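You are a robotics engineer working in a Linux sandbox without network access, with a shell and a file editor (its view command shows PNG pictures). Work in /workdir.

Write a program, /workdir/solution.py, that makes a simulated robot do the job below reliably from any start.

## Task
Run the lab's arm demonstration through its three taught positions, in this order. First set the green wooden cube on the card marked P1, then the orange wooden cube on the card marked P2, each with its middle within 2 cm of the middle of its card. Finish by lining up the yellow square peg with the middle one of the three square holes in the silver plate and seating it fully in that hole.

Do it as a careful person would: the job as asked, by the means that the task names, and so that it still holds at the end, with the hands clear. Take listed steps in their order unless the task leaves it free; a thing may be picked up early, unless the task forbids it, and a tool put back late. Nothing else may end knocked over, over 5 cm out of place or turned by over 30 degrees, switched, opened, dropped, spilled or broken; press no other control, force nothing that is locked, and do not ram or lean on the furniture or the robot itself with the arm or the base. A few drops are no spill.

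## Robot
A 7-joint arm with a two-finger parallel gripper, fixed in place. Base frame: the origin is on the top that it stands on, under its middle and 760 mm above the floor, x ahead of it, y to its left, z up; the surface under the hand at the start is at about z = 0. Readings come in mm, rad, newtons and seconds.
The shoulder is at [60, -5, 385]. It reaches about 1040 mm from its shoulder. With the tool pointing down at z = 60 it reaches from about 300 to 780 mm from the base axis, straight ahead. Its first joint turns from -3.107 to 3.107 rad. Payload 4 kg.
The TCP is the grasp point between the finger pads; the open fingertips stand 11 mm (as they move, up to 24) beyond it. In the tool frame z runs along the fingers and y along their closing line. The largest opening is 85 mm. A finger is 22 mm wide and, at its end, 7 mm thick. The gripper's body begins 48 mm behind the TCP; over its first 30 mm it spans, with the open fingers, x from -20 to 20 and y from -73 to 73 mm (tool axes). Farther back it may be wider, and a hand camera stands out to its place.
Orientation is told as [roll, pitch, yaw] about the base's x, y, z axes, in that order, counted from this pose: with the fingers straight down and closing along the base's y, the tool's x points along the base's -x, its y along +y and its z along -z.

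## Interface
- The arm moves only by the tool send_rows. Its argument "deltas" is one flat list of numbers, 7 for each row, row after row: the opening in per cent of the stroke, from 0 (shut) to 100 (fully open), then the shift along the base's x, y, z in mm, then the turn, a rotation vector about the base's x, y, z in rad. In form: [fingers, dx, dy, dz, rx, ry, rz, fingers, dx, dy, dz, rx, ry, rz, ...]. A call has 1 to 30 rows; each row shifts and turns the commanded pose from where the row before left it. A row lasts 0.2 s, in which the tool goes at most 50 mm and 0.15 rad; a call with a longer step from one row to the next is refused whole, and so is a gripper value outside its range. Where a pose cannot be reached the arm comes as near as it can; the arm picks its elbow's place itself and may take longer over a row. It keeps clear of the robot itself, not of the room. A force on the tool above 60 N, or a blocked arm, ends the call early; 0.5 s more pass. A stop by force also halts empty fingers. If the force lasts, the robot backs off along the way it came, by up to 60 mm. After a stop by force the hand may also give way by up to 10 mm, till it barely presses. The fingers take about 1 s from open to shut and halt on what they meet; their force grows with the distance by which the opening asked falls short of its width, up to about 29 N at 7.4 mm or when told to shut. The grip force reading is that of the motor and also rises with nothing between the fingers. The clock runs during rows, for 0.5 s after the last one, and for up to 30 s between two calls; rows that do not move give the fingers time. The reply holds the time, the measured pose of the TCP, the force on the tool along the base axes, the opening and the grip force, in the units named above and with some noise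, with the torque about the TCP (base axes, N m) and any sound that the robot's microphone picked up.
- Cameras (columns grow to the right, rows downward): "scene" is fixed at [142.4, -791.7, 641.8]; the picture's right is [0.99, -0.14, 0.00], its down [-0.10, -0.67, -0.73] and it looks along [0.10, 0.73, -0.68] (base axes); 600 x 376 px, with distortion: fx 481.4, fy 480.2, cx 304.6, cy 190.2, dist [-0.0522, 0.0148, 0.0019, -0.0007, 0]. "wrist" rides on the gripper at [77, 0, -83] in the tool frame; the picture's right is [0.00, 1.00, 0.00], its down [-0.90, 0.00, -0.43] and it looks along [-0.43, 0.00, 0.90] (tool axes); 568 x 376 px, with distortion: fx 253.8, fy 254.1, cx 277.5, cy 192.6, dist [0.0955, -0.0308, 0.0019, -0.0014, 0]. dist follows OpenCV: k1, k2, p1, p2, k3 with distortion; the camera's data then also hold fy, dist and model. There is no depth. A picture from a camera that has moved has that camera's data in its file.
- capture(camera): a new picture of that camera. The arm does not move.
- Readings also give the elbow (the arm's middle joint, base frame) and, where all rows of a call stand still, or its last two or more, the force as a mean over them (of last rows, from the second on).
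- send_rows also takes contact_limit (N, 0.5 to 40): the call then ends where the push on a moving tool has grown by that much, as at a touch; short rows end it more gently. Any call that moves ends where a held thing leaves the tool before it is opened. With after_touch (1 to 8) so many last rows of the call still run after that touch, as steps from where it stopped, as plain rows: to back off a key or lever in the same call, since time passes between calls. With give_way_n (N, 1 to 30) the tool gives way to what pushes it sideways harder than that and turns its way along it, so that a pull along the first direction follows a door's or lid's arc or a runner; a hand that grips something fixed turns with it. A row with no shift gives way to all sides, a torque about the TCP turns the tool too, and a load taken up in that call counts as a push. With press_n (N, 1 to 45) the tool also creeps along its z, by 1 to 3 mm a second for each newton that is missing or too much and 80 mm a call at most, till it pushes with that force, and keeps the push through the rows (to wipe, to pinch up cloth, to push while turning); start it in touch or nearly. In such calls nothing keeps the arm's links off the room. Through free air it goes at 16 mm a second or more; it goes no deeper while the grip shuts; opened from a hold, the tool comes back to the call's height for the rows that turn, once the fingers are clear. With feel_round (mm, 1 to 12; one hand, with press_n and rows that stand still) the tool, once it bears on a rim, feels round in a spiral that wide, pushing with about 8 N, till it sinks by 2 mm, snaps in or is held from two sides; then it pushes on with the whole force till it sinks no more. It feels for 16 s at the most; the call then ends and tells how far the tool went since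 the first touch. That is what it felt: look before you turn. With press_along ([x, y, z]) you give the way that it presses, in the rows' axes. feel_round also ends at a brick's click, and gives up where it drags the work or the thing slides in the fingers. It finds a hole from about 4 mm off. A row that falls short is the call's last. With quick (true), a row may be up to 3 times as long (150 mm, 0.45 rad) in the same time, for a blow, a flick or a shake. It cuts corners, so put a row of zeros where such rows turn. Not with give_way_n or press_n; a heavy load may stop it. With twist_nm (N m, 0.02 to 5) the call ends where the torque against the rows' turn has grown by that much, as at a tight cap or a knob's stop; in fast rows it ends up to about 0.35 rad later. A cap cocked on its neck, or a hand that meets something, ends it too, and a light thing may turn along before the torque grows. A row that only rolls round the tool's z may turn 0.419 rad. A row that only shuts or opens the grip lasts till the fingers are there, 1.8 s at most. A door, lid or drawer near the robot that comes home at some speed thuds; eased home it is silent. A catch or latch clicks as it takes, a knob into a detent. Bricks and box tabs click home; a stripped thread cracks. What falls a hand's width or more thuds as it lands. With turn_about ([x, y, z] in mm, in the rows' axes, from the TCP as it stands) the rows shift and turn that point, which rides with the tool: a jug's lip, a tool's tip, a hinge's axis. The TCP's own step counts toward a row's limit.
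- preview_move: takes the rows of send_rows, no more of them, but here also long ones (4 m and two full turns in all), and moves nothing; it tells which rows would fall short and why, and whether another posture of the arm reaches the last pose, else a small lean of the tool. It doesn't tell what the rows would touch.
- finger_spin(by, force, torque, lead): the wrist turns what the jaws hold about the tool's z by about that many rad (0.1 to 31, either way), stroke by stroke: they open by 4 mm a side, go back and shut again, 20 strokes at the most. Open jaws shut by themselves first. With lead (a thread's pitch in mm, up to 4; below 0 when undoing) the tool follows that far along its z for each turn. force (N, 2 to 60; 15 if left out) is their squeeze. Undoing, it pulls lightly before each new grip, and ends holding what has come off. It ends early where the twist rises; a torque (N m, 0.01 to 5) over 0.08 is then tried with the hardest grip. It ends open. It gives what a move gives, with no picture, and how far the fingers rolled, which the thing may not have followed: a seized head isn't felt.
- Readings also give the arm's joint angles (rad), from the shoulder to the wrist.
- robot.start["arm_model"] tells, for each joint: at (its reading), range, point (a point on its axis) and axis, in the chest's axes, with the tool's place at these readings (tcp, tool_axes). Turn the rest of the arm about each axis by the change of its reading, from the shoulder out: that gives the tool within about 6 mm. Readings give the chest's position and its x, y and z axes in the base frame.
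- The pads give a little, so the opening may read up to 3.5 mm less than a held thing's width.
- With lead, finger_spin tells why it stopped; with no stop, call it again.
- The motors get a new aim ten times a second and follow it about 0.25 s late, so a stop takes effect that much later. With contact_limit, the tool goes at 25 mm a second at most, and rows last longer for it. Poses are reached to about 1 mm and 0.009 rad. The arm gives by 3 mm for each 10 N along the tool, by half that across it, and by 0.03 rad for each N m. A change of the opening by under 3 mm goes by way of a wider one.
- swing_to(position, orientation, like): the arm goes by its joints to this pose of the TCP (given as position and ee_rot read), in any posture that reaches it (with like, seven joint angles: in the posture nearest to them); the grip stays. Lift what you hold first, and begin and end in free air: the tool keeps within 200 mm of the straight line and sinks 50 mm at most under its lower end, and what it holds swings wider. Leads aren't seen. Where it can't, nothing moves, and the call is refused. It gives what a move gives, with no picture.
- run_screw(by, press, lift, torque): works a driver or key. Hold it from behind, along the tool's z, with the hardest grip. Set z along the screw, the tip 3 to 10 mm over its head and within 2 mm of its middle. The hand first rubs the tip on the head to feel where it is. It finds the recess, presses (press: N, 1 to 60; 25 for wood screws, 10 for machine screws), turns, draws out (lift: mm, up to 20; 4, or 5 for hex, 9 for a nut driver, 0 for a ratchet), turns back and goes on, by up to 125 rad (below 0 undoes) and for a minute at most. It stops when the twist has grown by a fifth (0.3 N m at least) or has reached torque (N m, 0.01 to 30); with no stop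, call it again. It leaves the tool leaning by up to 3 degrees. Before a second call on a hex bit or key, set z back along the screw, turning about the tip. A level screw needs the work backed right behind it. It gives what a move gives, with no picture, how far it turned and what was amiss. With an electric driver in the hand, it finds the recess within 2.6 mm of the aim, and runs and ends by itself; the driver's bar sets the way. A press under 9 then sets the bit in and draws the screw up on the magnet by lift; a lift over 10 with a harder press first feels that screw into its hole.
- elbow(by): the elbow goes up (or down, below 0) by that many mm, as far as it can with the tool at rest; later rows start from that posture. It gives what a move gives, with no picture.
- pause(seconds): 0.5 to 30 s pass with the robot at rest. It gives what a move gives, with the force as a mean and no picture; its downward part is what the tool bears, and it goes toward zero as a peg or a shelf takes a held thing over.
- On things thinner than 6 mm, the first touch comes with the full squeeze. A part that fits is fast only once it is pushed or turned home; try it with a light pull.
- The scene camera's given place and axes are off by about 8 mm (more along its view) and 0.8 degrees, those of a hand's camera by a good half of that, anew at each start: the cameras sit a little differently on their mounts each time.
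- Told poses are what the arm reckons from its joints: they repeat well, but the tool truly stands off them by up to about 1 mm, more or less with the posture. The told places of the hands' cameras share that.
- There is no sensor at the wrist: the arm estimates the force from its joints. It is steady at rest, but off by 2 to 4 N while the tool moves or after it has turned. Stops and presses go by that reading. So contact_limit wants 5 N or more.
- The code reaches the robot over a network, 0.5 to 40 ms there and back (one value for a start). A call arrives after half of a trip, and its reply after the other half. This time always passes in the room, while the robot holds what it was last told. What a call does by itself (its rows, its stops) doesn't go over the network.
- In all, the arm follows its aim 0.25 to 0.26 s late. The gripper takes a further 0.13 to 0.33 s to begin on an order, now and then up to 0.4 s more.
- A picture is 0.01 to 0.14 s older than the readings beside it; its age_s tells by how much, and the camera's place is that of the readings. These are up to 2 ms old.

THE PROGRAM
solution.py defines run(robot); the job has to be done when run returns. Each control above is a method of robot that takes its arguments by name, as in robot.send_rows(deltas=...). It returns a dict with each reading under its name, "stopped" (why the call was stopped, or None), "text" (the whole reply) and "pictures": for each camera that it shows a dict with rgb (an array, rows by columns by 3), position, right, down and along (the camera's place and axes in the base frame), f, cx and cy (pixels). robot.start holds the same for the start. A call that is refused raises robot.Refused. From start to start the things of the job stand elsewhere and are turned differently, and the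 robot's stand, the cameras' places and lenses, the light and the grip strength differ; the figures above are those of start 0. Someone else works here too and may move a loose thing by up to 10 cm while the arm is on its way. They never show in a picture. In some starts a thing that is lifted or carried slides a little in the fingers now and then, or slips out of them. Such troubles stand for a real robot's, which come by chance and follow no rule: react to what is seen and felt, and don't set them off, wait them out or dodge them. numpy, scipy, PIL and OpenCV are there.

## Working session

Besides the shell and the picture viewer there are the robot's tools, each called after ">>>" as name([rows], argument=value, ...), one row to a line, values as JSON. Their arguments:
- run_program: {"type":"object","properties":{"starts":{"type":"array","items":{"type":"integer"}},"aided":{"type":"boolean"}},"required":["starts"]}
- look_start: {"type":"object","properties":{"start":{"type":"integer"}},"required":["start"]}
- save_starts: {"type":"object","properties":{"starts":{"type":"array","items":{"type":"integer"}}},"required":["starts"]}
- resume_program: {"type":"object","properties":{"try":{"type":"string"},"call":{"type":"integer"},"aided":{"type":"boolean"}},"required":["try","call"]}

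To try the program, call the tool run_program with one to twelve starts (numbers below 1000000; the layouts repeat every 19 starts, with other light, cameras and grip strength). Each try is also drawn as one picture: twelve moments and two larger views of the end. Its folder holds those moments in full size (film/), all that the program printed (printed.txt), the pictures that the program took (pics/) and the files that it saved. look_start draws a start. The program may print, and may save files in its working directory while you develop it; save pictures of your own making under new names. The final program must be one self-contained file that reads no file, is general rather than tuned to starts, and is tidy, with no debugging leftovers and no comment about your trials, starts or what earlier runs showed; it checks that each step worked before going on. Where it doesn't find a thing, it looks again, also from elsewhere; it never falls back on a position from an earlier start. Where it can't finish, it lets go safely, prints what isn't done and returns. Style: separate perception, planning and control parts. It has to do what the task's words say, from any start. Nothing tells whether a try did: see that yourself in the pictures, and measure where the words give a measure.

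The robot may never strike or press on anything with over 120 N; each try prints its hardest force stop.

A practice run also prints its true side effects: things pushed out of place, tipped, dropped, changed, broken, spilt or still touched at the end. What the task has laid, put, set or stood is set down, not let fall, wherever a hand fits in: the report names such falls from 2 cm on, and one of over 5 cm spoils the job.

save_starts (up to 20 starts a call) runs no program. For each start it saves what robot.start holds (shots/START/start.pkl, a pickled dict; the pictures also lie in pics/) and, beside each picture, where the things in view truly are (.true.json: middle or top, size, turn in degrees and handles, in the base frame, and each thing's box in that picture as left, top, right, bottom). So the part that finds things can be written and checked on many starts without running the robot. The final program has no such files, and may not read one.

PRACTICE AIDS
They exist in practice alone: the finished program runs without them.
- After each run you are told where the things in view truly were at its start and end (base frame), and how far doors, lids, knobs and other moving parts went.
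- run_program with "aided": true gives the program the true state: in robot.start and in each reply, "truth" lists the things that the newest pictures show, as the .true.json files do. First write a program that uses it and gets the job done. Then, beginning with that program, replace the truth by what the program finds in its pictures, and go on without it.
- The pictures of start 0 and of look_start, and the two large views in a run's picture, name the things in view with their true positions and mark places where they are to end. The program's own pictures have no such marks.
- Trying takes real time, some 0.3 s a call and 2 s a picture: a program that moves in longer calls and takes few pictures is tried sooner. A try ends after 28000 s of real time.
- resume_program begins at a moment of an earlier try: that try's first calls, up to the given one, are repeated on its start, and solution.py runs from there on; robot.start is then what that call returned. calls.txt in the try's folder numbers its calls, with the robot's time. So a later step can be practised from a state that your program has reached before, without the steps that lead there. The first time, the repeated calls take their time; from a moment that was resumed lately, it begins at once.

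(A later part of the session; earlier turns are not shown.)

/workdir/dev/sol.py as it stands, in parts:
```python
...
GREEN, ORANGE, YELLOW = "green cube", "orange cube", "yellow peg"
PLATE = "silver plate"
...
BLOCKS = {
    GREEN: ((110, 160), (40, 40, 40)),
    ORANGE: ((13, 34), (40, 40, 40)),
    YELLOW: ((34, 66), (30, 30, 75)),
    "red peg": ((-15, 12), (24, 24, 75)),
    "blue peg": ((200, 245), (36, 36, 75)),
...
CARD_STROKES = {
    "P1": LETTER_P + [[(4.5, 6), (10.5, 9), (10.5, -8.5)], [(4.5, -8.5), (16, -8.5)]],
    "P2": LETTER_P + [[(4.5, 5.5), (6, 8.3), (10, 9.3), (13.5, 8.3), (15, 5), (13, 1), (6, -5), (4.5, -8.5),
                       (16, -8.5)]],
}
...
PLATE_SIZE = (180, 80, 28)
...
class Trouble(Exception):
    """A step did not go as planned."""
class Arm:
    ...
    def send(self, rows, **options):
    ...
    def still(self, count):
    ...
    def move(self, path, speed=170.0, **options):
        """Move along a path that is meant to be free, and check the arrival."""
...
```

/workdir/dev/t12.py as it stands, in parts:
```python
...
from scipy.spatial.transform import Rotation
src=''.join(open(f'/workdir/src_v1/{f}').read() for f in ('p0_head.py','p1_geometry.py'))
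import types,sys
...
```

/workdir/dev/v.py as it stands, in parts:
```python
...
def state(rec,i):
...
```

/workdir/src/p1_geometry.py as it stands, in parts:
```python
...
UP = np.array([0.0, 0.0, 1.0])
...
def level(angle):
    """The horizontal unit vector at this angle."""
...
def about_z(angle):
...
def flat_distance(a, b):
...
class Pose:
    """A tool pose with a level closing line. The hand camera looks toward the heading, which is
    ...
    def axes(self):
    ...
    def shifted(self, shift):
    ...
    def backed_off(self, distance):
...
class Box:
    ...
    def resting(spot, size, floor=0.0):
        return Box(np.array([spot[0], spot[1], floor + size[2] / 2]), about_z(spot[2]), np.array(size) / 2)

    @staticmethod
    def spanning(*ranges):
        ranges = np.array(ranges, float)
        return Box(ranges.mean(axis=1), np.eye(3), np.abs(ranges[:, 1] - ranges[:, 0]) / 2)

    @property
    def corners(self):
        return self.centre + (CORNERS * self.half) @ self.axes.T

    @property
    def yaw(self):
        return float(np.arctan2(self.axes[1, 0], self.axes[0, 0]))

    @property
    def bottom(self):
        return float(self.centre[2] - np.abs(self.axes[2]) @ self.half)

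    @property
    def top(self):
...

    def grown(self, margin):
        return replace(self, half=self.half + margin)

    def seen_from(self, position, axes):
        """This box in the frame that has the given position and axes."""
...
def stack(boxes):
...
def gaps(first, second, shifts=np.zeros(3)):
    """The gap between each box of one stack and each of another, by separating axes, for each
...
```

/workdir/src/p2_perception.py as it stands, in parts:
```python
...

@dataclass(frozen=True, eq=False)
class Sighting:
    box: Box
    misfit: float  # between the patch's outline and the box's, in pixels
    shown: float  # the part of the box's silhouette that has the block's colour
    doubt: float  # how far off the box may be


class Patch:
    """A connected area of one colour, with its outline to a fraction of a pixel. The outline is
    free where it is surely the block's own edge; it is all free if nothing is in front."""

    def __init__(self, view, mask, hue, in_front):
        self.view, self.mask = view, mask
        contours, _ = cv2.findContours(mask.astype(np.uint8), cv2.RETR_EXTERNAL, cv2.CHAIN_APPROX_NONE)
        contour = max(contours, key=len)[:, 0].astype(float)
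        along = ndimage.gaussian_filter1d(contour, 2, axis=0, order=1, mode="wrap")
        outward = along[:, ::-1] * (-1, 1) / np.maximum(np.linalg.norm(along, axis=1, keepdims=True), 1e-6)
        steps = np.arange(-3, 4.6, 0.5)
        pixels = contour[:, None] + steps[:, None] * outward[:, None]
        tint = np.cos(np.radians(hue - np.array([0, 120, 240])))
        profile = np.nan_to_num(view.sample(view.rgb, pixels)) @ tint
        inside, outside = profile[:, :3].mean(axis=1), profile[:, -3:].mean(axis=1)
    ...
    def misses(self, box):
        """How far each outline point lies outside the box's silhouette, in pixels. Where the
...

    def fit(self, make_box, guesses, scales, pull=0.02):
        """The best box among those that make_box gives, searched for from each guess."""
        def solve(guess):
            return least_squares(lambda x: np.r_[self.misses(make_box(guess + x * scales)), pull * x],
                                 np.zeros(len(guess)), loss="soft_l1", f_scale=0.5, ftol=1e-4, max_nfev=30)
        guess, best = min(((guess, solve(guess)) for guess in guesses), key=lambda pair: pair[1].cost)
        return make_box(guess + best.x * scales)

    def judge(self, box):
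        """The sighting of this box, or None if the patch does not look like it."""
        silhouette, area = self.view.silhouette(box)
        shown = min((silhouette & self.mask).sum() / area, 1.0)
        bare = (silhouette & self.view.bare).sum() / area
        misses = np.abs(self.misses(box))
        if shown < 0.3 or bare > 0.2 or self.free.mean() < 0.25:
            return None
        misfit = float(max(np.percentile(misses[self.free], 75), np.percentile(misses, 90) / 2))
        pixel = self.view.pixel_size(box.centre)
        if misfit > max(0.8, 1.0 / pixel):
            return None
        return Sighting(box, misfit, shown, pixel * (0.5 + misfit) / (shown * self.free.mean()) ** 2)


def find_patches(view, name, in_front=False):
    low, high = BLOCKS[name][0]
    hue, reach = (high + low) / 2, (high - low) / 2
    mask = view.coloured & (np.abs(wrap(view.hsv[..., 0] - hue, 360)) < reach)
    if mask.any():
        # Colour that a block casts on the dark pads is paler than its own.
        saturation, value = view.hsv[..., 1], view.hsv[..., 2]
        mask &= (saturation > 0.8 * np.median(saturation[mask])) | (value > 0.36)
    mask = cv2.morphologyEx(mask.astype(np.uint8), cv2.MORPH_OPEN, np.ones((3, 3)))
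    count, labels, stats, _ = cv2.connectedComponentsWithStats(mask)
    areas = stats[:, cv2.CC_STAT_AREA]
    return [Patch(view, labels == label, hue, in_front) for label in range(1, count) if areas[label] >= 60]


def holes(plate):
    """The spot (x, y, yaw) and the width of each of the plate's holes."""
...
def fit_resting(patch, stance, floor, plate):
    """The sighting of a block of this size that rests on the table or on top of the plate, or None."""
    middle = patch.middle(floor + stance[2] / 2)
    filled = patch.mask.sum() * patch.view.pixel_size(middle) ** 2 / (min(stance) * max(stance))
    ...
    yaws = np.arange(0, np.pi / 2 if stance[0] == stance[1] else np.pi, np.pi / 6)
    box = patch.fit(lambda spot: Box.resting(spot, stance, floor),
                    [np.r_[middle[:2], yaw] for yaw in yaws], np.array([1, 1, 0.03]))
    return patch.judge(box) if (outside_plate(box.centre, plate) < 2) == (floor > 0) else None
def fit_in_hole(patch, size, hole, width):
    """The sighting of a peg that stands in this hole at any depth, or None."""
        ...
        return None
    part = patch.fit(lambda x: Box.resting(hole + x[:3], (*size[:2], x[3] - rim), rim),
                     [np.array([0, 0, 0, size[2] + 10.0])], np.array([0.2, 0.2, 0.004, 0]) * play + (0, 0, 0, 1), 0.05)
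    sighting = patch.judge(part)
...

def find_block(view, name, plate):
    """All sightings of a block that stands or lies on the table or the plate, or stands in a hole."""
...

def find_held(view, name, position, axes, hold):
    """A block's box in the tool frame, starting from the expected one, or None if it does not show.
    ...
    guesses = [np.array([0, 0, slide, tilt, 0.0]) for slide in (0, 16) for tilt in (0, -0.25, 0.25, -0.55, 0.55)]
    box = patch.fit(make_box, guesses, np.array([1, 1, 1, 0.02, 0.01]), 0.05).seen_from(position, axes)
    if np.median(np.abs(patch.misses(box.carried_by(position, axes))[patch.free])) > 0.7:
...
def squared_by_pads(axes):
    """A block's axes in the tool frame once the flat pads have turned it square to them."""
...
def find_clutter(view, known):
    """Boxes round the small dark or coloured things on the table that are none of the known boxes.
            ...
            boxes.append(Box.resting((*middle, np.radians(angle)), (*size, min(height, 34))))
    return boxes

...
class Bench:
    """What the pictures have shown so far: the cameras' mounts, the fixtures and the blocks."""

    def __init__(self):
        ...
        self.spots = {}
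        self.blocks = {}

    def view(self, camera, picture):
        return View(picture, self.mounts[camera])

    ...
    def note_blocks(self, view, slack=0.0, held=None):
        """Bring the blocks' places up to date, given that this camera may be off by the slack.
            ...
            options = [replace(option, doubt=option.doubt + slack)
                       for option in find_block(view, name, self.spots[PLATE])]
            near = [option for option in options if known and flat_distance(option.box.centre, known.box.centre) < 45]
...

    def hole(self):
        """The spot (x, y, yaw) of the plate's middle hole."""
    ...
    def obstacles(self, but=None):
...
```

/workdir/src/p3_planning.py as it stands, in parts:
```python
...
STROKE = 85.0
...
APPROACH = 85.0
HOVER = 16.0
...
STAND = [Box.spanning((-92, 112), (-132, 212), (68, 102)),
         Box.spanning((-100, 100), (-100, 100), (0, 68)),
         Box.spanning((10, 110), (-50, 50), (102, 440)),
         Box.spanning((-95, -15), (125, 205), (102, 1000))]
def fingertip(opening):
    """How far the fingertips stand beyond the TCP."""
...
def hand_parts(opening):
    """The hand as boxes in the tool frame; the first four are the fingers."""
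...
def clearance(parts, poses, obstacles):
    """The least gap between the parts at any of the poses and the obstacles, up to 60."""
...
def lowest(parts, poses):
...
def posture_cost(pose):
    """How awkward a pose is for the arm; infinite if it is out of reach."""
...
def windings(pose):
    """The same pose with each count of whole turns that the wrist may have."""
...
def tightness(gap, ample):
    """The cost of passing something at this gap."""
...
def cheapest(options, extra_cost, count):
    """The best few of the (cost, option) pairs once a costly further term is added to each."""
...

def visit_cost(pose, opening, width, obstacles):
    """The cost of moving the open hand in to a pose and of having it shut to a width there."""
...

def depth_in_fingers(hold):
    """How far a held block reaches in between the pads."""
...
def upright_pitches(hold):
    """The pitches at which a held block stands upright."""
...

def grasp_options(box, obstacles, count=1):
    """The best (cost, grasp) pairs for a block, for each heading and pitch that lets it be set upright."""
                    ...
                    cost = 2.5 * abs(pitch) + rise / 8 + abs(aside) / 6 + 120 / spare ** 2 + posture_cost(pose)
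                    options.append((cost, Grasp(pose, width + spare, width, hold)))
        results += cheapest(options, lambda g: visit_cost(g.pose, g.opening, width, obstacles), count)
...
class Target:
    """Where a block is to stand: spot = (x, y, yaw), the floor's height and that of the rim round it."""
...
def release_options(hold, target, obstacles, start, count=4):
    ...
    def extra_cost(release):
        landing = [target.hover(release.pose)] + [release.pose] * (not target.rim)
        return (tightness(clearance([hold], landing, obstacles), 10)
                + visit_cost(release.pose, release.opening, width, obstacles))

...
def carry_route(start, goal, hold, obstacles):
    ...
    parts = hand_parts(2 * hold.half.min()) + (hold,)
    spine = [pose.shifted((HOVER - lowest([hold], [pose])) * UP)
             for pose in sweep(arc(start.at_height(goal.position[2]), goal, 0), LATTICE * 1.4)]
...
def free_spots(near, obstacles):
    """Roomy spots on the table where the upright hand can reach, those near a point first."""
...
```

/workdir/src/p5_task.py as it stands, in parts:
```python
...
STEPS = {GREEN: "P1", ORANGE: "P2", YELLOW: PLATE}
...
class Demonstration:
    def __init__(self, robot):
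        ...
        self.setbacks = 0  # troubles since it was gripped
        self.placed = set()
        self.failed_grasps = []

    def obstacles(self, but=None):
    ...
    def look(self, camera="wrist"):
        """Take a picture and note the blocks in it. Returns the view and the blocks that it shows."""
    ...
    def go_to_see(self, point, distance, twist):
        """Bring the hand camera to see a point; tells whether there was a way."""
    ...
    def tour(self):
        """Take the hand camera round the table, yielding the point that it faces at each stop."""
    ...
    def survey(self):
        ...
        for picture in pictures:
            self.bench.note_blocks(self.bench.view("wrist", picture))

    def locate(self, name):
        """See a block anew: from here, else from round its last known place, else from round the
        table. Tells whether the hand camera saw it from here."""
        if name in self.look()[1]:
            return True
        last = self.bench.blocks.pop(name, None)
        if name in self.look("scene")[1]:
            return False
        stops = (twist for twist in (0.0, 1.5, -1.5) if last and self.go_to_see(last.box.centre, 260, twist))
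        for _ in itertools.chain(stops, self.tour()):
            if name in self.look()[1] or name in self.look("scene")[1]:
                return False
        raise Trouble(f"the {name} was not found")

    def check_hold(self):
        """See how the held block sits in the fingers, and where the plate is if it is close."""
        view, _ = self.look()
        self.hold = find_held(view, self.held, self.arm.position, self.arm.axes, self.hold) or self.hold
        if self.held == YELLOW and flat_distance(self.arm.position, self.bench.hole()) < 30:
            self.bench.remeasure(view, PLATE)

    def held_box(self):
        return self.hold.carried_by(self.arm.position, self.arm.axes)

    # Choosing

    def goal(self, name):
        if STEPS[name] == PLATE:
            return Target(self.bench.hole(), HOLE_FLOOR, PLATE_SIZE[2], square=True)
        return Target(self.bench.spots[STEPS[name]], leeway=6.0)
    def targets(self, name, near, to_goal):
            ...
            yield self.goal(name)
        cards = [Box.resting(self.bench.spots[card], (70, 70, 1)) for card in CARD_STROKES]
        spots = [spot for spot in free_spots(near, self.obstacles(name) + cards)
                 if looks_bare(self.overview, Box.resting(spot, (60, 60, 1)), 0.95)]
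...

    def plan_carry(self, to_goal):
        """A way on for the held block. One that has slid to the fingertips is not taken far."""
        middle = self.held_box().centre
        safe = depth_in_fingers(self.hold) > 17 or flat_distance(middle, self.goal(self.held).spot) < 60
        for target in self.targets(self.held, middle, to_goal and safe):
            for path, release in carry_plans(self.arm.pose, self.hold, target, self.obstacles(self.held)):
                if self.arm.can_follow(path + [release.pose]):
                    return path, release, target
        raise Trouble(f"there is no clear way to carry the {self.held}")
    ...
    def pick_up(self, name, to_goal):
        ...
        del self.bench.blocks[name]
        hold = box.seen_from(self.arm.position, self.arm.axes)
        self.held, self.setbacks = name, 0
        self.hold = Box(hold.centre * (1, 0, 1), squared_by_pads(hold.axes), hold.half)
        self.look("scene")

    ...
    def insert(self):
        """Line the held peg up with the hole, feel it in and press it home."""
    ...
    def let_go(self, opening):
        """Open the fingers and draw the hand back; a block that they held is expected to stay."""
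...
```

View /workdir/dev/o.png

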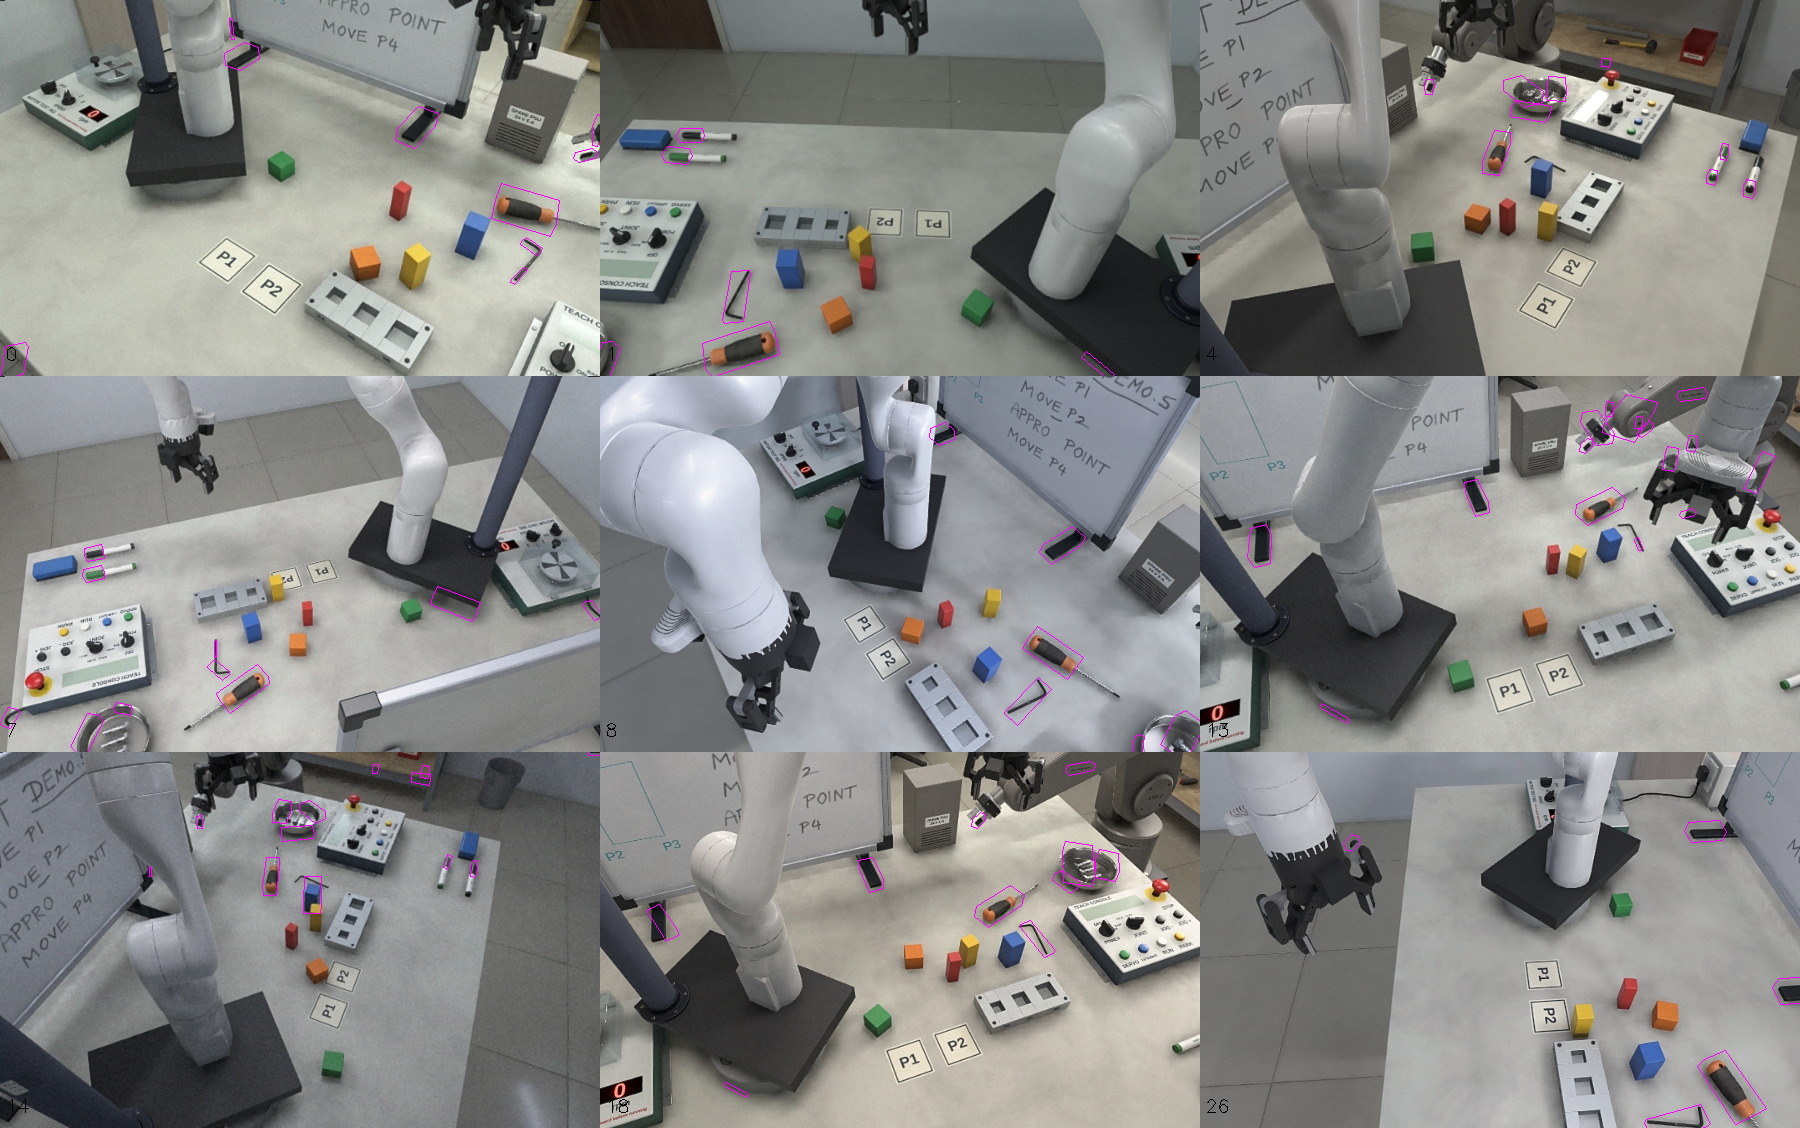

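```bash
cd /workdir; cat > dev/ed.py <<'EOF'
class Ed:
    def __init__(s,p): s.p='/workdir/src/'+p; s.s=open(s.p).read()
    def sub(s,a,b,n=1):
        assert s.s.count(a)==n,(s.s.count(a),a); s.s=s.s.replace(a,b); return s
    def between(s,a,b,new):
        i=s.s.index(a); j=s.s.index(b,i) if b else len(s.s); s.s=s.s[:i]+new+s.s[j:]; return s
    def save(s): open(s.p,'w').write(s.s)
EOF
cd dev; python3 - <<'EOF'
from ed import Ed
e=Ed('p2_perception.py')
e.between('    def fit(self, make_box','    def judge','')
e.sub('''def find_patches(view''','''def fit_box(patches, make_box, guesses, scales, pull=0.02):
    """The box that best fits the patches among those that make_box gives, searched for from each guess."""
    def solve(guess):
        def errors(x):
            box = make_box(guess + x * scales)
            return np.concatenate([patch.misses(box) for patch in patches] + [pull * x])
        return least_squares(errors, np.zeros(len(guess)), loss="soft_l1", f_scale=0.5, ftol=1e-4, max_nfev=30)

    guess, best = min(((guess, solve(guess)) for guess in guesses), key=lambda pair: pair[1].cost)
    return make_box(guess + best.x * scales)


def find_patches(view''')
e.sub('''patch.fit(lambda spot: Box.resting(spot, stance, floor),
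                    [np.r_''','''fit_box([patch], lambda spot: Box.resting(spot, stance, floor),
                  [np.r_''')
e.sub('''patch.fit(lambda x: Box.resting(hole + x[:3], (*size[:2], x[3] - rim), rim),
                     [np.array''','''fit_box([patch], lambda x: Box.resting(hole + x[:3], (*size[:2], x[3] - rim), rim),
                   [np.array''')
e.sub('patch.fit(make_box,','fit_box([patch], make_box,',2)
e.between('def find_block(','def find_held(','''def fit_leaning(patches, box, turns, pull):
    """The box near a given one, turned in any way, that best fits the patches."""
    def make_box(x):
        return Box(box.centre + x[:3], Rotation.from_rotvec(x[3:]).as_matrix() @ box.axes, box.half)

    return fit_box(patches, make_box, [np.r_[0, 0, 0, turn] for turn in turns], np.repeat((1, 0.02), 3), pull)


def find_block(view, name, plate, known=None):
    """All sightings of a block that stands or lies on the table or the plate, stands in a hole,
    or still leans as it is known to."""
    size = BLOCKS[name][1]
    sightings = []
    for patch in find_patches(view, name):
        options = [(fit_resting(patch, stance, floor, plate), (1 if stance == size else 1.6) * (1.4 if floor else 1))
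                   for stance in {size, size[::-1]} for floor in (0, PLATE_SIZE[2])]
        options += [(fit_in_hole(patch, size, *hole), 1) for hole in holes(plate)]
        if known and known.shown and known.box.leans:
            box = fit_leaning([patch], known.box, [np.zeros(3)], 0.5)
            options.append((np.linalg.norm(box.corners - known.box.corners, axis=1).max() < 8 and patch.judge(box), 1))
        rated = [(handicap * option.misfit / option.shown, option) for option, handicap in options if option]
        if rated:
            sightings.append(min(rated, key=lambda pair: pair[0])[1])
    return sightings


def find_leaning(views, name, near):
    """The sighting of a block that leans on something near a point, from several views, or None."""
    nearest = (min(find_patches(view, name), key=lambda patch: flat_distance(patch.middle(35), near), default=None)
               for view in views)
    patches = [patch for patch in nearest if patch and flat_distance(patch.middle(35), near) < 150]
    if len(patches) < 2:
        return None
    middle = np.mean([patch.middle(35) for patch in patches], axis=0)
    turns = [tilt * level(k * np.pi / 4) + (0, 0, spin) for tilt in (0.4, 1.2) for k in range(8) for spin in (0, 0.7)]
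    box = fit_leaning(patches, Box(middle, np.eye(3), np.array(BLOCKS[name][1]) / 2), turns, 0.01)
    sightings = [sighting for sighting in (patch.judge(box) for patch in patches) if sighting]
    return min(sightings, key=lambda sighting: sighting.doubt) if len(sightings) > 1 else None


''')
e.sub('''        self.blocks = {}

''','''        self.blocks = {}
        self.clutter = []

''')
e.sub('find_block(view, name, self.spots[PLATE])]','find_block(view, name, self.spots[PLATE], known)]')
e.sub('''    def hole(self):''','''    def note_clutter(self, view, stand):
        self.clutter = find_clutter(view, [box.grown(25) for box in stand] + self.obstacles() + self.cards())

    def cards(self):
        return [Box.resting(self.spots[card], (76, 76, 1)) for card in CARD_STROKES]

    def hole(self):''')
e.sub('''        return boxes''','''        if but in self.blocks:
            own = stack([self.blocks[but].box])
            return boxes + [box for box in self.clutter if gaps(own, stack([box])) > 0]
        return boxes + self.clutter''')
e.save()
e=Ed('p1_geometry.py')
e.sub('''    def grown(self''','''    @property
    def leans(self):
        return np.abs(self.axes[2]).max() < 0.999

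    def grown(self''')
e.save()
e=Ed('p3_planning.py')
e.between('def grasp_options(','@dataclass(frozen=True, eq=False)\nclass Target','''def as_gripped(box, position, axes):
    """A block's box in the tool frame once the pads have shut on it."""
    hold = box.seen_from(position, axes)
    return Box(hold.centre * (1, 0, 1), squared_by_pads(hold.axes), hold.half)


def grasp_options(box, obstacles):
    """The best (cost, grasp) pair for each heading and pitch that lets a block be set upright.
    A cube or a lying peg is taken at its middle, a standing peg near its top."""
    width, length = 2 * box.half.min(), box.axes[:, box.half.argmax()]
    aim = box.centre + max(box.half.max() - 21, 0) * length[2] * length
    sides = [side for side in box.axes.T[box.half == box.half.min()] if abs(side[2]) < 0.6]
    results = []
    for side, flip, pitch in itertools.product(sides, (1, -1), np.radians(np.arange(-48, 49, 8))):
        heading = np.arctan2(side[1], side[0]) + flip * np.pi / 2
        floor = box.bottom + fingertip(width) * np.cos(pitch) + 11 * abs(np.sin(pitch)) + 4
        options = []
        for rise, aside in itertools.product((0, 6, 12), (0, -5, 5)):
            z = max(floor, aim[2] + 3.5) + rise
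            ahead = aside - (z - aim[2]) * np.tan(pitch)
            for pose in windings(Pose(np.r_[aim[:2], z] + ahead * level(heading), heading, pitch)):
                hold = as_gripped(box, pose.position, pose.axes)
                if upright_pitches(hold) and 20 < depth_in_fingers(hold) < 62:
                    cost = 2.5 * abs(pitch) + (rise / 7) ** 2 + abs(aside) / 6 + posture_cost(pose)
                    options += [(cost + 120 / spare ** 2, Grasp(pose, min(width + spare + 30 * abs(side[2]), STROKE), hold))
                                for spare in (30, 18, 11)]
        results += cheapest(options, lambda grasp: visit_cost(grasp, obstacles), 1)
    return sorted(results, key=lambda pair: pair[0])


''')
e.between('def visit_cost(','def depth_in_fingers','''@dataclass(frozen=True, eq=False)
class Grasp:
    pose: Pose
    opening: float  # of the fingers as they come or go
    hold: Box  # the block in the tool frame

    @property
    def width(self):
        return 2 * self.hold.half.min()


def visit_cost(grasp, obstacles):
    """The cost of moving the open hand in to a grasp and of having it shut there."""
    poses = [grasp.pose.backed_off(distance) for distance in np.linspace(0, APPROACH, 7)]
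    parts = hand_parts(grasp.opening)
    if lowest(parts[4:], poses[:1]) < 15 or max(posture_cost(poses[0]), posture_cost(poses[-1])) == np.inf:
        return np.inf
    gap = min(clearance(parts, poses, obstacles), clearance(hand_parts(grasp.width), poses[:1], obstacles))
    return tightness(gap, 18) + max(70 - lowest(parts[10:], poses[:1]), 0) / 15


''')
e.sub('Grasp(pose, width + spare, width, hold)','Grasp(pose, width + spare, hold)')
e.sub('''        return (tightness(clearance([hold], landing, obstacles), 10)
                + visit_cost(release.pose, release.opening, width, obstacles))''','''        return tightness(clearance([hold], landing, obstacles), 10) + visit_cost(release, obstacles)''')
e.sub('(HOVER - lowest([hold], [pose])) * UP','(HOVER - lowest(parts, [pose])) * UP')
e.save()
e=Ed('p5_task.py')
e.sub('''        self.placed = set()
''','''        self.placed = set()
        self.last_seen = {}  # where each block was before it was last lost from sight
''')
e.sub('''            self.bench.note_blocks(self.bench.view("wrist", picture))
''','''            self.bench.note_blocks(self.bench.view("wrist", picture))
        self.bench.note_clutter(self.overview, STAND)
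''')
e.between('    def locate(self','    def check_hold','''    def locate(self, name):
        """See a block anew: from here, else from round its last known place, else from round the
        table. Tells whether the hand camera saw it from here."""
        if name in self.look()[1]:
            return True
        if name in self.bench.blocks:
            self.last_seen[name] = self.bench.blocks.pop(name).box.centre
        if name in self.look("scene")[1] or (name in self.last_seen and self.look_round(name, self.last_seen[name])):
            return False
        for _ in self.tour():
            if name in self.look()[1] or name in self.look("scene")[1]:
                return False
        raise Trouble(f"the {name} was not found")

    def look_round(self, name, point):
        """Look for a block from several sides of a point, where it may be hidden or leaning."""
        views = []
        for twist in (0.0, 1.6, -1.6):
            if self.go_to_see(point, 240, twist):
                view, seen = self.look()
                if name in seen:
                    return True
                views.append(view)
        sighting = find_leaning(views, name, point)
        if sighting:
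            self.bench.blocks[name] = sighting
        return bool(sighting)

''')
e.sub('''        cards = [Box.resting(self.bench.spots[card], (70, 70, 1)) for card in CARD_STROKES]
        spots = [spot for spot in free_spots(near, self.obstacles(name) + cards)''','''        spots = [spot for spot in free_spots(near, self.obstacles(name) + self.bench.cards())''')
e.between('    def plan_carry(self','            for path, release in carry_plans','''    def plan_carry(self, to_goal):
        """A way on for the held block. One that has slid to the fingertips is put down where it is."""
        middle = self.held_box().centre
        targets = [*self.targets(self.held, middle, to_goal)]
        firm = depth_in_fingers(self.hold) > 17 or flat_distance(middle, self.goal(self.held).spot) < 60
        targets.insert(len(targets) if firm else 0, Target(np.r_[middle[:2], self.arm.pose.heading]))
        for target in targets:
''')
e.sub('''        hold = box.seen_from(self.arm.position, self.arm.axes)
        self.held, self.setbacks = name, 0
        self.hold = Box(hold.centre * (1, 0, 1), squared_by_pads(hold.axes), hold.half)
''','''        self.held, self.hold, self.setbacks = name, as_gripped(box, self.arm.position, self.arm.axes), 0
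''')
e.save()
EOF
sh build.sh; python3 t13.py 0 1 3 7 12 13 16
cat > drop.py <<'EOF'


import zlib
_rng = None
def _dropper():
    carry = Demonstration.carry; state = {"left": 1}
    def carry_(self, to_goal):
        out = carry(self, to_goal)
        if state["left"] and self.held == DROP:
            state["left"] -= 1
            rng = np.random.default_rng(zlib.crc32(self.arm.robot.start["pictures"]["scene"]["rgb"].tobytes()))
            hole = self.bench.hole()
            off = OFFSET(rng); turn = rng.normal(0, 0.15)
            here = self.arm.pose; b = self.held_box()
            shift = np.r_[hole[:2] - b.centre[:2], 44 - b.bottom] + about_z(hole[2]) @ np.r_[off, 0]
            self.arm.move([here.shifted(shift * UP), replace(here.shifted(shift), heading=here.heading + turn)])
            print("TESTDROP", off, round(turn, 2))
            self.arm.opening = 70; self.arm.send(self.arm.still(4)); self.arm.opening = 0; self.arm.load = None
            self.let_go(70)
            raise Trouble("test drop")
        return out
    Demonstration.carry = carry_
_dropper()
DROP = YELLOW
for _k in [k for k in STEPS if k != DROP]: del STEPS[_k]
def OFFSET(rng):
    k = rng.integers(3)
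    return [np.array([rng.uniform(-25, 25), -rng.uniform(38, 52)]), rng.uniform(-12, 12, 2), np.array([rng.uniform(-40, 60), -rng.uniform(0, 30)])][k]
EOF
sh build.sh dev /workdir/dev/drop.py
```

```text
0 p 24 gap25 h 16 3.7 0.2s | p  0 gap17 h 16 2.7 0.2s | p  0 gap16 h 44 0.5 0.1s
1 p-32 gap20 h 30 2.1 0.2s | p  0 gap10 h 44 2.3 0.2s | p  0 gap10 h 44 0.8 0.1s
3 p 24 gap12 h 16 3.3 0.2s | p  0 gap28 h 16 1.9 0.2s | p  0 gap11 h 44 0.7 0.1s
7 p 24 gap13 h 30 4.1 0.2s | p  0 gap12 h 58 2.1 0.2s | p  0 gap 8 h 44 0.9 0.1s
12 p 24 gap12 h 16 3.3 0.2s | p  8 gap 9 h 40 3.5 0.2s | p  0 gap14 h 44 0.9 0.2s
13 p-32 gap 8 h 16 2.9 0.1s | p  0 gap47 h 16 1.8 0.1s | p  0 gap12 h 44 1.4 0.1s
16 p 24 gap24 h 16 3.5 0.2s | p  0 gap36 h 16 1.8 0.2s | p  0 gap16 h 44 0.6 0.1s
```

>>> run_program(starts=[40,43,48,49,50,53], aided=true)

```text
start 40: the program ran to its end; ended at 202 s after 611 calls; force stops 0; side effects: none; picture: runs/014_start40/film.png
truly, at the start (base frame, mm): wooden cube middle [168.0, -266.0, 20.0], turned -60.0 degrees; first taught point top [74.0, -265.0, 0.0], turned -45.0 degrees; wooden cube middle [297.0, -280.0, 20.0], turned 12.0 degrees; second taught point top [145.0, -336.0, 0.0], turned -45.0 degrees; square peg middle [392.0, -310.0, 38.0], turned -169.0 degrees; medium square hole top [280.0, -421.0, 6.0], turned -45.0 degrees; square peg middle [434.0, -167.0, 38.0], turned -54.0 degrees; square peg middle [533.0, -266.0, 38.0], turned -40.0 degrees; console power switch middle [519.0, -548.0, 61.0], turned to 0.0 degrees (shut 0.0, open 90.0); servo button middle [465.0, -595.0, 54.0], slid to -0.0 (shut 0.0, open 4.0)
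truly, at the end (base frame, mm): wooden cube middle [168.0, -266.0, 20.0], turned -60.0 degrees; first taught point top [74.0, -265.0, 0.0], turned -45.0 degrees; wooden cube middle [297.0, -280.0, 20.0], turned 12.0 degrees; second taught point top [145.0, -336.0, 0.0], turned -45.0 degrees; square peg middle [171.0, -489.0, 15.0], turned -56.0 degrees; medium square hole top [280.0, -421.0, 6.0], turned -45.0 degrees; servo button middle [465.0, -595.0, 54.0], slid to -0.0 (shut 0.0, open 4.0); console power switch middle [519.0, -548.0, 61.0], turned to 0.0 degrees (shut 0.0, open 90.0); square peg middle [533.0, -266.0, 38.0], turned -40.0 degrees; marker pen middle [354.0, -778.0, 9.0], turned -45.0 degrees
truly, parts that move: console power switch turns from 0 (shut) to 90 (open) degrees: 0 at the start, 0 to 0 on the way, 0 at the end; servo button slides from 0 (shut) to 4 (open) mm: -0 at the start, -0 to -0 on the way, -0 at the end; upright button slides from 0 (shut) to 4 (open) mm: -0 at the start, -0 to -0 on the way, -0 at the end; run button slides from 0 (shut) to 4 (open) mm: -0 at the start, -0 to -0 on the way, -0 at the end; teaching arm upper jaw slides from 0 (shut) to 11 (open) mm: 0 at the start, 0 to 0 on the way, 0 at the end; teaching arm lower jaw slides from 0 (shut) to 11 (open) mm: -0 at the start, -0 to -0 on the way, -0 at the end

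start 43: the program ran to its end; ended at 187 s after 148 calls; force stops 0; side effects: none; picture: runs/014_start43/film.png
truly, at the start (base frame, mm): wooden cube middle [146.0, -230.0, 20.0], turned 45.0 degrees; first taught point top [74.0, -265.0, 0.0], turned -45.0 degrees; wooden cube middle [329.0, -194.0, 20.0], turned 42.0 degrees; second taught point top [145.0, -336.0, 0.0], turned -45.0 degrees; square peg middle [351.0, -319.0, 38.0], turned -59.0 degrees; medium square hole top [280.0, -421.0, 6.0], turned -45.0 degrees; square peg middle [429.0, -172.0, 38.0], turned -54.0 degrees; square peg middle [528.0, -271.0, 38.0], turned -40.0 degrees; hex key middle [612.0, -307.0, 3.0], turned 35.0 degrees; cross screwdriver middle [711.0, -229.0, 15.0], turned -25.0 degrees; console power switch middle [519.0, -548.0, 61.0], turned to 0.0 degrees (shut 0.0, open 90.0); power supply case middle [726.0, -32.0, 105.0], turned -45.0 degrees; teaching arm upper jaw middle [782.0, -145.0, 101.0], slid to 0.0 (shut 0.0, open 11.0); servo button middle [465.0, -595.0, 54.0], slid to -0.0 (shut 0.0, open 4.0)
truly, at the end (base frame, mm): wooden cube middle [146.0, -230.0, 20.0], turned 45.0 degrees; first taught point top [74.0, -265.0, 0.0], turned -45.0 degrees; wooden cube middle [329.0, -194.0, 20.0], turned 42.0 degrees; second taught point top [145.0, -336.0, 0.0], turned -45.0 degrees; square peg middle [280.0, -421.0, 44.0], turned -135.0 degrees; medium square hole top [280.0, -421.0, 6.0], turned -45.0 degrees; square peg middle [429.0, -172.0, 38.0], turned -54.0 degrees; square peg middle [528.0, -271.0, 38.0], turned -40.0 degrees; console power switch middle [519.0, -548.0, 61.0], turned to 0.0 degrees (shut 0.0, open 90.0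)
truly, parts that move: console power switch turns from 0 (shut) to 90 (open) degrees: 0 at the start, 0 to 0 on the way, 0 at the end; teaching arm upper jaw slides from 0 (shut) to 11 (open) mm: 0 at the start, 0 to 0 on the way, 0 at the end; servo button slides from 0 (shut) to 4 (open) mm: -0 at the start, -0 to -0 on the way, -0 at the end; upright button slides from 0 (shut) to 4 (open) mm: -0 at the start, -0 to -0 on the way, -0 at the end; joint selector turns from -68 (shut) to 68 (open) degrees: -67.5 at the start, -67.5 to -67.5 on the way, -67.5 at the end; run button slides from 0 (shut) to 4 (open) mm: -0 at the start, -0 to -0 on the way, -0 at the end

start 48: the program ran to its end; ended at 170 s after 146 calls; force stops 0; side effects: none; picture: runs/014_start48/film.png
truly, at the start (base frame, mm): wooden cube middle [186.0, -244.0, 20.0], turned -133.0 degrees; first taught point top [74.0, -265.0, 0.0], turned -45.0 degrees; wooden cube middle [290.0, -322.0, 20.0], turned -113.0 degrees; second taught point top [145.0, -336.0, 0.0], turned -45.0 degrees; square peg middle [436.0, -269.0, 38.0], turned 83.0 degrees; medium square hole top [280.0, -421.0, 6.0], turned -45.0 degrees
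truly, at the end (base frame, mm): wooden cube middle [186.0, -244.0, 20.0], turned -133.0 degrees; first taught point top [74.0, -265.0, 0.0], turned -45.0 degrees; wooden cube middle [290.0, -322.0, 20.0], turned -113.0 degrees; second taught point top [145.0, -336.0, 0.0], turned -45.0 degrees; square peg middle [280.0, -421.0, 44.0], turned 135.0 degrees; medium square hole top [280.0, -421.0, 6.0], turned -45.0 degrees; square peg middle [429.0, -172.0, 38.0], turned -54.0 degrees; square peg middle [528.0, -271.0, 38.0], turned -40.0 degrees
truly, parts that move: servo button slides from 0 (shut) to 4 (open) mm: -0 at the start, -0 to -0 on the way, -0 at the end; console power switch turns from 0 (shut) to 90 (open) degrees: 0 at the start, 0 to 0 on the way, 0 at the end; upright button slides from 0 (shut) to 4 (open) mm: -0 at the start, -0 to -0 on the way, -0 at the end; run button slides from 0 (shut) to 4 (open) mm: -0 at the start, -0 to -0 on the way, -0 at the end; park button slides from 0 (shut) to 4 (open) mm: -0 at the start, -0 to -0 on the way, -0 at the end; joint selector turns from -68 (shut) to 68 (open) degrees: -67.5 at the start, -67.5 to -67.5 on the way, -67.5 at the end

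start 49: the program ran to its end; ended at 219 s after 628 calls; force stops 0; side effects: none; picture: runs/014_start49/film.png
truly, at the start (base frame, mm): wooden cube middle [138.0, -224.0, 20.0], turned 69.0 degrees; first taught point top [74.0, -265.0, 0.0], turned -45.0 degrees; wooden cube middle [363.0, -310.0, 20.0], turned -36.0 degrees; second taught point top [145.0, -336.0, 0.0], turned -45.0 degrees; square peg middle [427.0, -263.0, 38.0], turned -26.0 degrees; medium square hole top [280.0, -421.0, 6.0], turned -45.0 degrees; square peg middle [497.0, -302.0, 38.0], turned -40.0 degrees; square peg middle [398.0, -203.0, 38.0], turned -54.0 degrees; console power switch middle [519.0, -548.0, 61.0], turned to 0.0 degrees (shut 0.0, open 90.0); hex key middle [582.0, -337.0, 3.0], turned 35.0 degrees; servo button middle [465.0, -595.0, 54.0], slid to -0.0 (shut 0.0, open 4.0); joint selector middle [568.0, -603.0, 61.0], turned to -67.5 degrees (shut -68.0, open 68.0); upright button middle [501.0, -631.0, 54.0], slid to -0.0 (shut 0.0, open 4.0); cross screwdriver middle [681.0, -259.0, 15.0], turned -25.0 degrees
truly, at the end (base frame, mm): wooden cube middle [138.0, -224.0, 20.0], turned 69.0 degrees; first taught point top [74.0, -265.0, 0.0], turned -45.0 degrees; wooden cube middle [363.0, -310.0, 20.0], turned -36.0 degrees; second taught point top [145.0, -336.0, 0.0], turned -45.0 degrees; square peg middle [195.0, -517.0, 15.0], turned -161.0 degrees; medium square hole top [280.0, -421.0, 6.0], turned -45.0 degrees; servo button middle [465.0, -595.0, 54.0], slid to -0.0 (shut 0.0, open 4.0); console power switch middle [519.0, -548.0, 61.0], turned to 0.0 degrees (shut 0.0, open 90.0); square peg middle [398.0, -203.0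, 38.0], turned -54.0 degrees; marker pen middle [354.0, -778.0, 9.0], turned -45.0 degrees; hex key middle [582.0, -337.0, 3.0], turned 35.0 degrees; marker pen middle [297.0, -834.0, 9.0], turned -45.0 degrees
truly, parts that move: console power switch turns from 0 (shut) to 90 (open) degrees: 0 at the start, 0 to 0 on the way, 0 at the end; servo button slides from 0 (shut) to 4 (open) mm: -0 at the start, -0 to -0 on the way, -0 at the end; joint selector turns from -68 (shut) to 68 (open) degrees: -67.5 at the start, -67.5 to -67.5 on the way, -67.5 at the end; upright button slides from 0 (shut) to 4 (open) mm: -0 at the start, -0 to -0 on the way, -0 at the end; teaching arm upper jaw slides from 0 (shut) to 11 (open) mm: 0 at the start, 0 to 0 on the way, 0 at the end; teaching arm lower jaw slides from 0 (shut) to 11 (open) mm: -0 at the start, -0 to -0 on the way, -0 at the end; teaching arm wrist turns from -5 (shut) to 80 (open) degrees: -0 at the start, -0 to -0 on the way, -0 at the end

start 50: the program ran to its end; ended at 225 s after 178 calls; force stops 0; side effects: none; picture: runs/014_start50/film.png
truly, at the start (base frame, mm): wooden cube middle [123.0, -153.0, 20.0], turned 3.0 degrees; first taught point top [74.0, -265.0, 0.0], turned -45.0 degrees; wooden cube middle [399.0, -235.0, 20.0], turned -149.0 degrees; second taught point top [145.0, -336.0, 0.0], turned -45.0 degrees; square peg middle [447.0, -278.0, 38.0], turned 3.0 degrees; medium square hole top [280.0, -421.0, 6.0], turned -45.0 degrees
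truly, at the end (base frame, mm): wooden cube middle [123.0, -153.0, 20.0], turned 3.0 degrees; first taught point top [74.0, -265.0, 0.0], turned -45.0 degrees; wooden cube middle [399.0, -235.0, 20.0], turned -149.0 degrees; second taught point top [145.0, -336.0, 0.0], turned -45.0 degrees; square peg middle [280.0, -421.0, 44.0], turned -45.0 degrees; medium square hole top [280.0, -421.0, 6.0], turned -45.0 degrees; square peg middle [423.0, -178.0, 38.0], turned -54.0 degrees; square peg middle [522.0, -277.0, 38.0], turned -40.0 degrees; servo button middle [465.0, -595.0, 54.0], slid to -0.0 (shut 0.0, open 4.0); console power switch middle [519.0, -548.0, 61.0], turned to 0.0 degrees (shut 0.0, open 90.0)
truly, parts that move: servo button slides from 0 (shut) to 4 (open) mm: -0 at the start, -0 to -0 on the way, -0 at the end; console power switch turns from 0 (shut) to 90 (open) degrees: 0 at the start, 0 to 0 on the way, 0 at the end; upright button slides from 0 (shut) to 4 (open) mm: -0 at the start, -0 to -0 on the way, -0 at the end; joint selector turns from -68 (shut) to 68 (open) degrees: -67.5 at the start, -67.5 to -67.5 on the way, -67.5 at the end; run button slides from 0 (shut) to 4 (open) mm: -0 at the start, -0 to -0 on the way, -0 at the end; jog minus button slides from 0 (shut) to 4 (open) mm: -0 at the start, -0 to -0 on the way, -0 at the end; park button slides from 0 (shut) to 4 (open) mm: -0 at the start, -0 to -0 on the way, -0 at the end

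start 53: the program ran to its end; ended at 138 s after 102 calls; force stops 0; side effects: none; picture: runs/014_start53/film.png
truly, at the start (base frame, mm): wooden cube middle [182.0, -197.0, 20.0], turned -66.0 degrees; first taught point top [74.0, -265.0, 0.0], turned -45.0 degrees; wooden cube middle [271.0, -138.0, 20.0], turned 132.0 degrees; second taught point top [145.0, -336.0, 0.0], turned -45.0 degrees; square peg middle [318.0, -316.0, 38.0], turned 90.0 degrees; medium square hole top [280.0, -421.0, 6.0], turned -45.0 degrees; square peg middle [389.0, -212.0, 38.0], turned -54.0 degrees; square peg middle [488.0, -311.0, 38.0], turned -40.0 degrees; servo button middle [465.0, -595.0, 54.0], slid to -0.0 (shut 0.0, open 4.0)
truly, at the end (base frame, mm): wooden cube middle [182.0, -197.0, 20.0], turned -66.0 degrees; first taught point top [74.0, -265.0, 0.0], turned -45.0 degrees; wooden cube middle [271.0, -138.0, 20.0], turned 132.0 degrees; second taught point top [145.0, -336.0, 0.0], turned -45.0 degrees; square peg middle [280.0, -421.0, 44.0], turned 135.0 degrees; medium square hole top [280.0, -421.0, 6.0], turned -45.0 degrees; square peg middle [389.0, -212.0, 38.0], turned -54.0 degrees; square peg middle [488.0, -311.0, 38.0], turned -40.0 degrees; servo button middle [465.0, -595.0, 54.0], slid to -0.0 (shut 0.0, open 4.0); console power switch middle [519.0, -548.0, 61.0], turned to 0.0 degrees (shut 0.0, open 90.0)
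truly, parts that move: servo button slides from 0 (shut) to 4 (open) mm: -0 at the start, -0 to -0 on the way, -0 at the end; console power switch turns from 0 (shut) to 90 (open) degrees: 0 at the start, 0 to 0 on the way, 0 at the end; upright button slides from 0 (shut) to 4 (open) mm: -0 at the start, -0 to -0 on the way, -0 at the end; joint selector turns from -68 (shut) to 68 (open) degrees: -67.5 at the start, -67.5 to -67.5 on the way, -67.5 at the end; run button slides from 0 (shut) to 4 (open) mm: -0 at the start, -0 to -0 on the way, -0 at the end; park button slides from 0 (shut) to 4 (open) mm: -0 at the start, -0 to -0 on the way, -0 at the end; jog minus button slides from 0 (shut) to 4 (open) mm: -0 at the start, -0 to -0 on the way, -0 at the end
```

```bash
cd /workdir; for s in 40 43 48 49 50 53; do echo == $s; sed -n '/TESTDROP/,$p' runs/014_start$s/log.txt | grep -E "TESTD|Trouble|truth|block yellow|Done|Not done|EXC|SLID|HELD|preview" | sed -E "s/\('(cube40|peg24|peg36)', \([^)]*\), -?[0-9]+, [0-9]+\) ?//g" | grep -v "truth *$" | awk '{k=$3$4$5$6$7$8; if(k!=p || $3=="truth")print; p=k}' | cut -c1-220 | head -16; done
```

```text
== 40
[35 49s] TESTDROP [-11.8 -44. ] 0.21
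[38 54s] Trouble: test drop
[39 54s]    truth ('peg30', (171, -489, 15), -56, 90)
[40 54s]    block yellow peg [ 169.3 -490.4   15. ] 33 doubt 1.1 
[41 61s] Trouble: there is no clear way to move the yellow peg
[79 61s] Not done: the yellow peg is not in its place.
== 43
[50 66s] TESTDROP [ -6.1 -41.2] 0.06
[53 72s] Trouble: test drop
[54 72s]    truth ('peg30', (207, -479, 15), -48, 90)
[54 72s]    block yellow peg [ 207.3 -478.9   15. ] 43 doubt 8.6 scene
[71 98s]    truth ('peg30', (174, -486, 37), -71, 47)
[71 98s] SLID [ 7.1  0.3 36.2] change [ 7.4  0.3 18.1] -7.3 world [ 173.  -486.4   38.1] bottom 1.2
[71 98s] Trouble: there is no clear way to carry the yellow peg
[73 98s]    truth ('peg30', (174, -487, 37), -71, 47)
[73 98s] Trouble: there is no clear way to carry the yellow peg
[80 105s]    truth ('peg30', (176, -485, 15), -71, 90)
[80 105s]    block yellow peg [ 175.5 -485.    15. ] 19 doubt 6.5 scene
[96 126s]    truth ('peg30', (176, -488, 56), -83, 35)
[99 130s]    truth ('peg30', (145, -488, 38), -90, 1)
[99 130s] SLID [-19.3   0.3  17. ] change [-20.5  -0.2   0.2] 2.3 world [ 143.3 -487.5   39.5] bottom 1.4
[102 131s]    truth ('peg30', (145, -487, 50), -90, 1)
[105 133s]    truth ('peg30', (144, -487, 52), -90, 1)
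== 48
[38 56s] TESTDROP [ -3.1 -10.8] -0.03
[41 61s] Trouble: test drop
[42 61s]    truth ('peg30', (307, -406, 43), 153, 90)
[42 61s]    block yellow peg [ 306.8 -404.7   43. ] 62 doubt 8.9 scene
[55 77s]    truth ('peg30', (308, -406, 43), 153, 90)
[58 82s]    truth ('peg30', (343, -376, 79), 122, 45)
[60 85s] Trouble: the block has left the fingers
[63 89s]    truth ('peg30', (401, -374, 15), 106, 90)
[63 89s]    block yellow peg [ 400.1 -374.2   15. ] 16 doubt 6.6 scene
[76 108s]    truth ('peg30', (401, -373, 15), 106, 90)
[79 112s]    truth ('peg30', (401, -371, 55), 97, 39)
[82 115s]    truth ('peg30', (401, -371, 53), 90, 0)
[85 119s]    truth ('peg30', (401, -371, 38), 90, 0)
[88 123s]    block yellow peg [ 401.7 -370.4   37.5] 0 doubt 0.7 
[88 123s] Trouble: the yellow peg is not yet in its place
[105 144s]    truth ('peg30', (341, -400, 82), 112, 1)
== 49
[38 55s] TESTDROP [ 22.1 -45.3] -0.05
[41 61s] Trouble: test drop
[42 61s]    truth ('peg30', (195, -517, 15), -161, 90)
[43 61s]    block yellow peg [ 195.9 -516.9   15. ] 19 doubt 1.4 
[44 67s] Trouble: there is no clear way to move the yellow peg
[82 67s] Not done: the yellow peg is not in its place.
== 50
[38 58s] TESTDROP [ 7.  -7.3] 0.13
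[41 63s] Trouble: test drop
[42 63s]    truth ('peg30', (281, -432, 66), 53, 0)
[42 63s]    block yellow peg [ 281.7 -431.6   65.5] 57 doubt 7.5 scene
[55 77s]    truth ('peg30', (282, -433, 66), 53, 0)
[58 79s]    truth ('peg30', (280, -435, 66), 53, 0)
[58 79s] SLID [-1.8  0.7 37. ] change [-1.3  0.7 16.2] -0.0 world [ 281.  -435.    65.6] bottom 28.0
[61 81s]    truth ('peg30', (281, -434, 68), 53, 0)
[61 81s] SLID [-1.6  0.6 50.1] change [ 0.2 -0.1 13.1] 0.0 world [ 281.3 -434.6   67.8] bottom 30.2
[64 82s]    truth ('peg30', (281, -434, 82), 53, 1)
[67 84s]    truth ('peg30', (279, -422, 82), 45, 0)
[70 86s]    truth ('peg30', (280, -420, 72), 45, 0)
[74 108s] Trouble: the peg did not find the hole
[75 108s]    truth ('peg30', (275, -425, 65), 46, 8)
[75 108s] SLID [-3.7  0.7 46.7] change [-2.6 -0.  -3.4] -6.6 world [ 275.6 -424.3   65.4] bottom 26.1
[79 111s]    truth ('peg30', (275, -425, 81), 46, 8)
== 53
[35 47s] TESTDROP [ -1. -29.] -0.03
[38 52s] Trouble: test drop
[39 52s]    truth ('peg30', (230, -506, 15), 176, 90)
[39 52s]    block yellow peg [ 227.8 -510.    15. ] 62 doubt 7.4 scene
[40 52s]    block yellow peg [ 229.9 -506.    15. ] 61 doubt 1.5 
[53 72s]    truth ('peg30', (230, -506, 15), -17, 90)
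[56 76s]    truth ('peg30', (212, -515, 54), -150, 135)
[59 80s]    truth ('peg30', (191, -535, 56), -171, 166)
[62 82s]    truth ('peg30', (191, -535, 53), -180, 180)
[65 86s]    truth ('peg30', (191, -535, 38), 180, 180)
[68 90s]    block yellow peg [ 192.6 -534.1   37.5] 6 doubt 1.3 
[68 90s] Trouble: the yellow peg is not yet in its place
[85 114s]    truth ('peg30', (241, -481, 82), 158, 180)
[88 116s]    truth ('peg30', (281, -422, 82), 135, 180)
[91 118s]    truth ('peg30', (281, -421, 71), 135, 179)
[98 134s]    truth ('peg30', (280, -421, 44), 135, 180)
```

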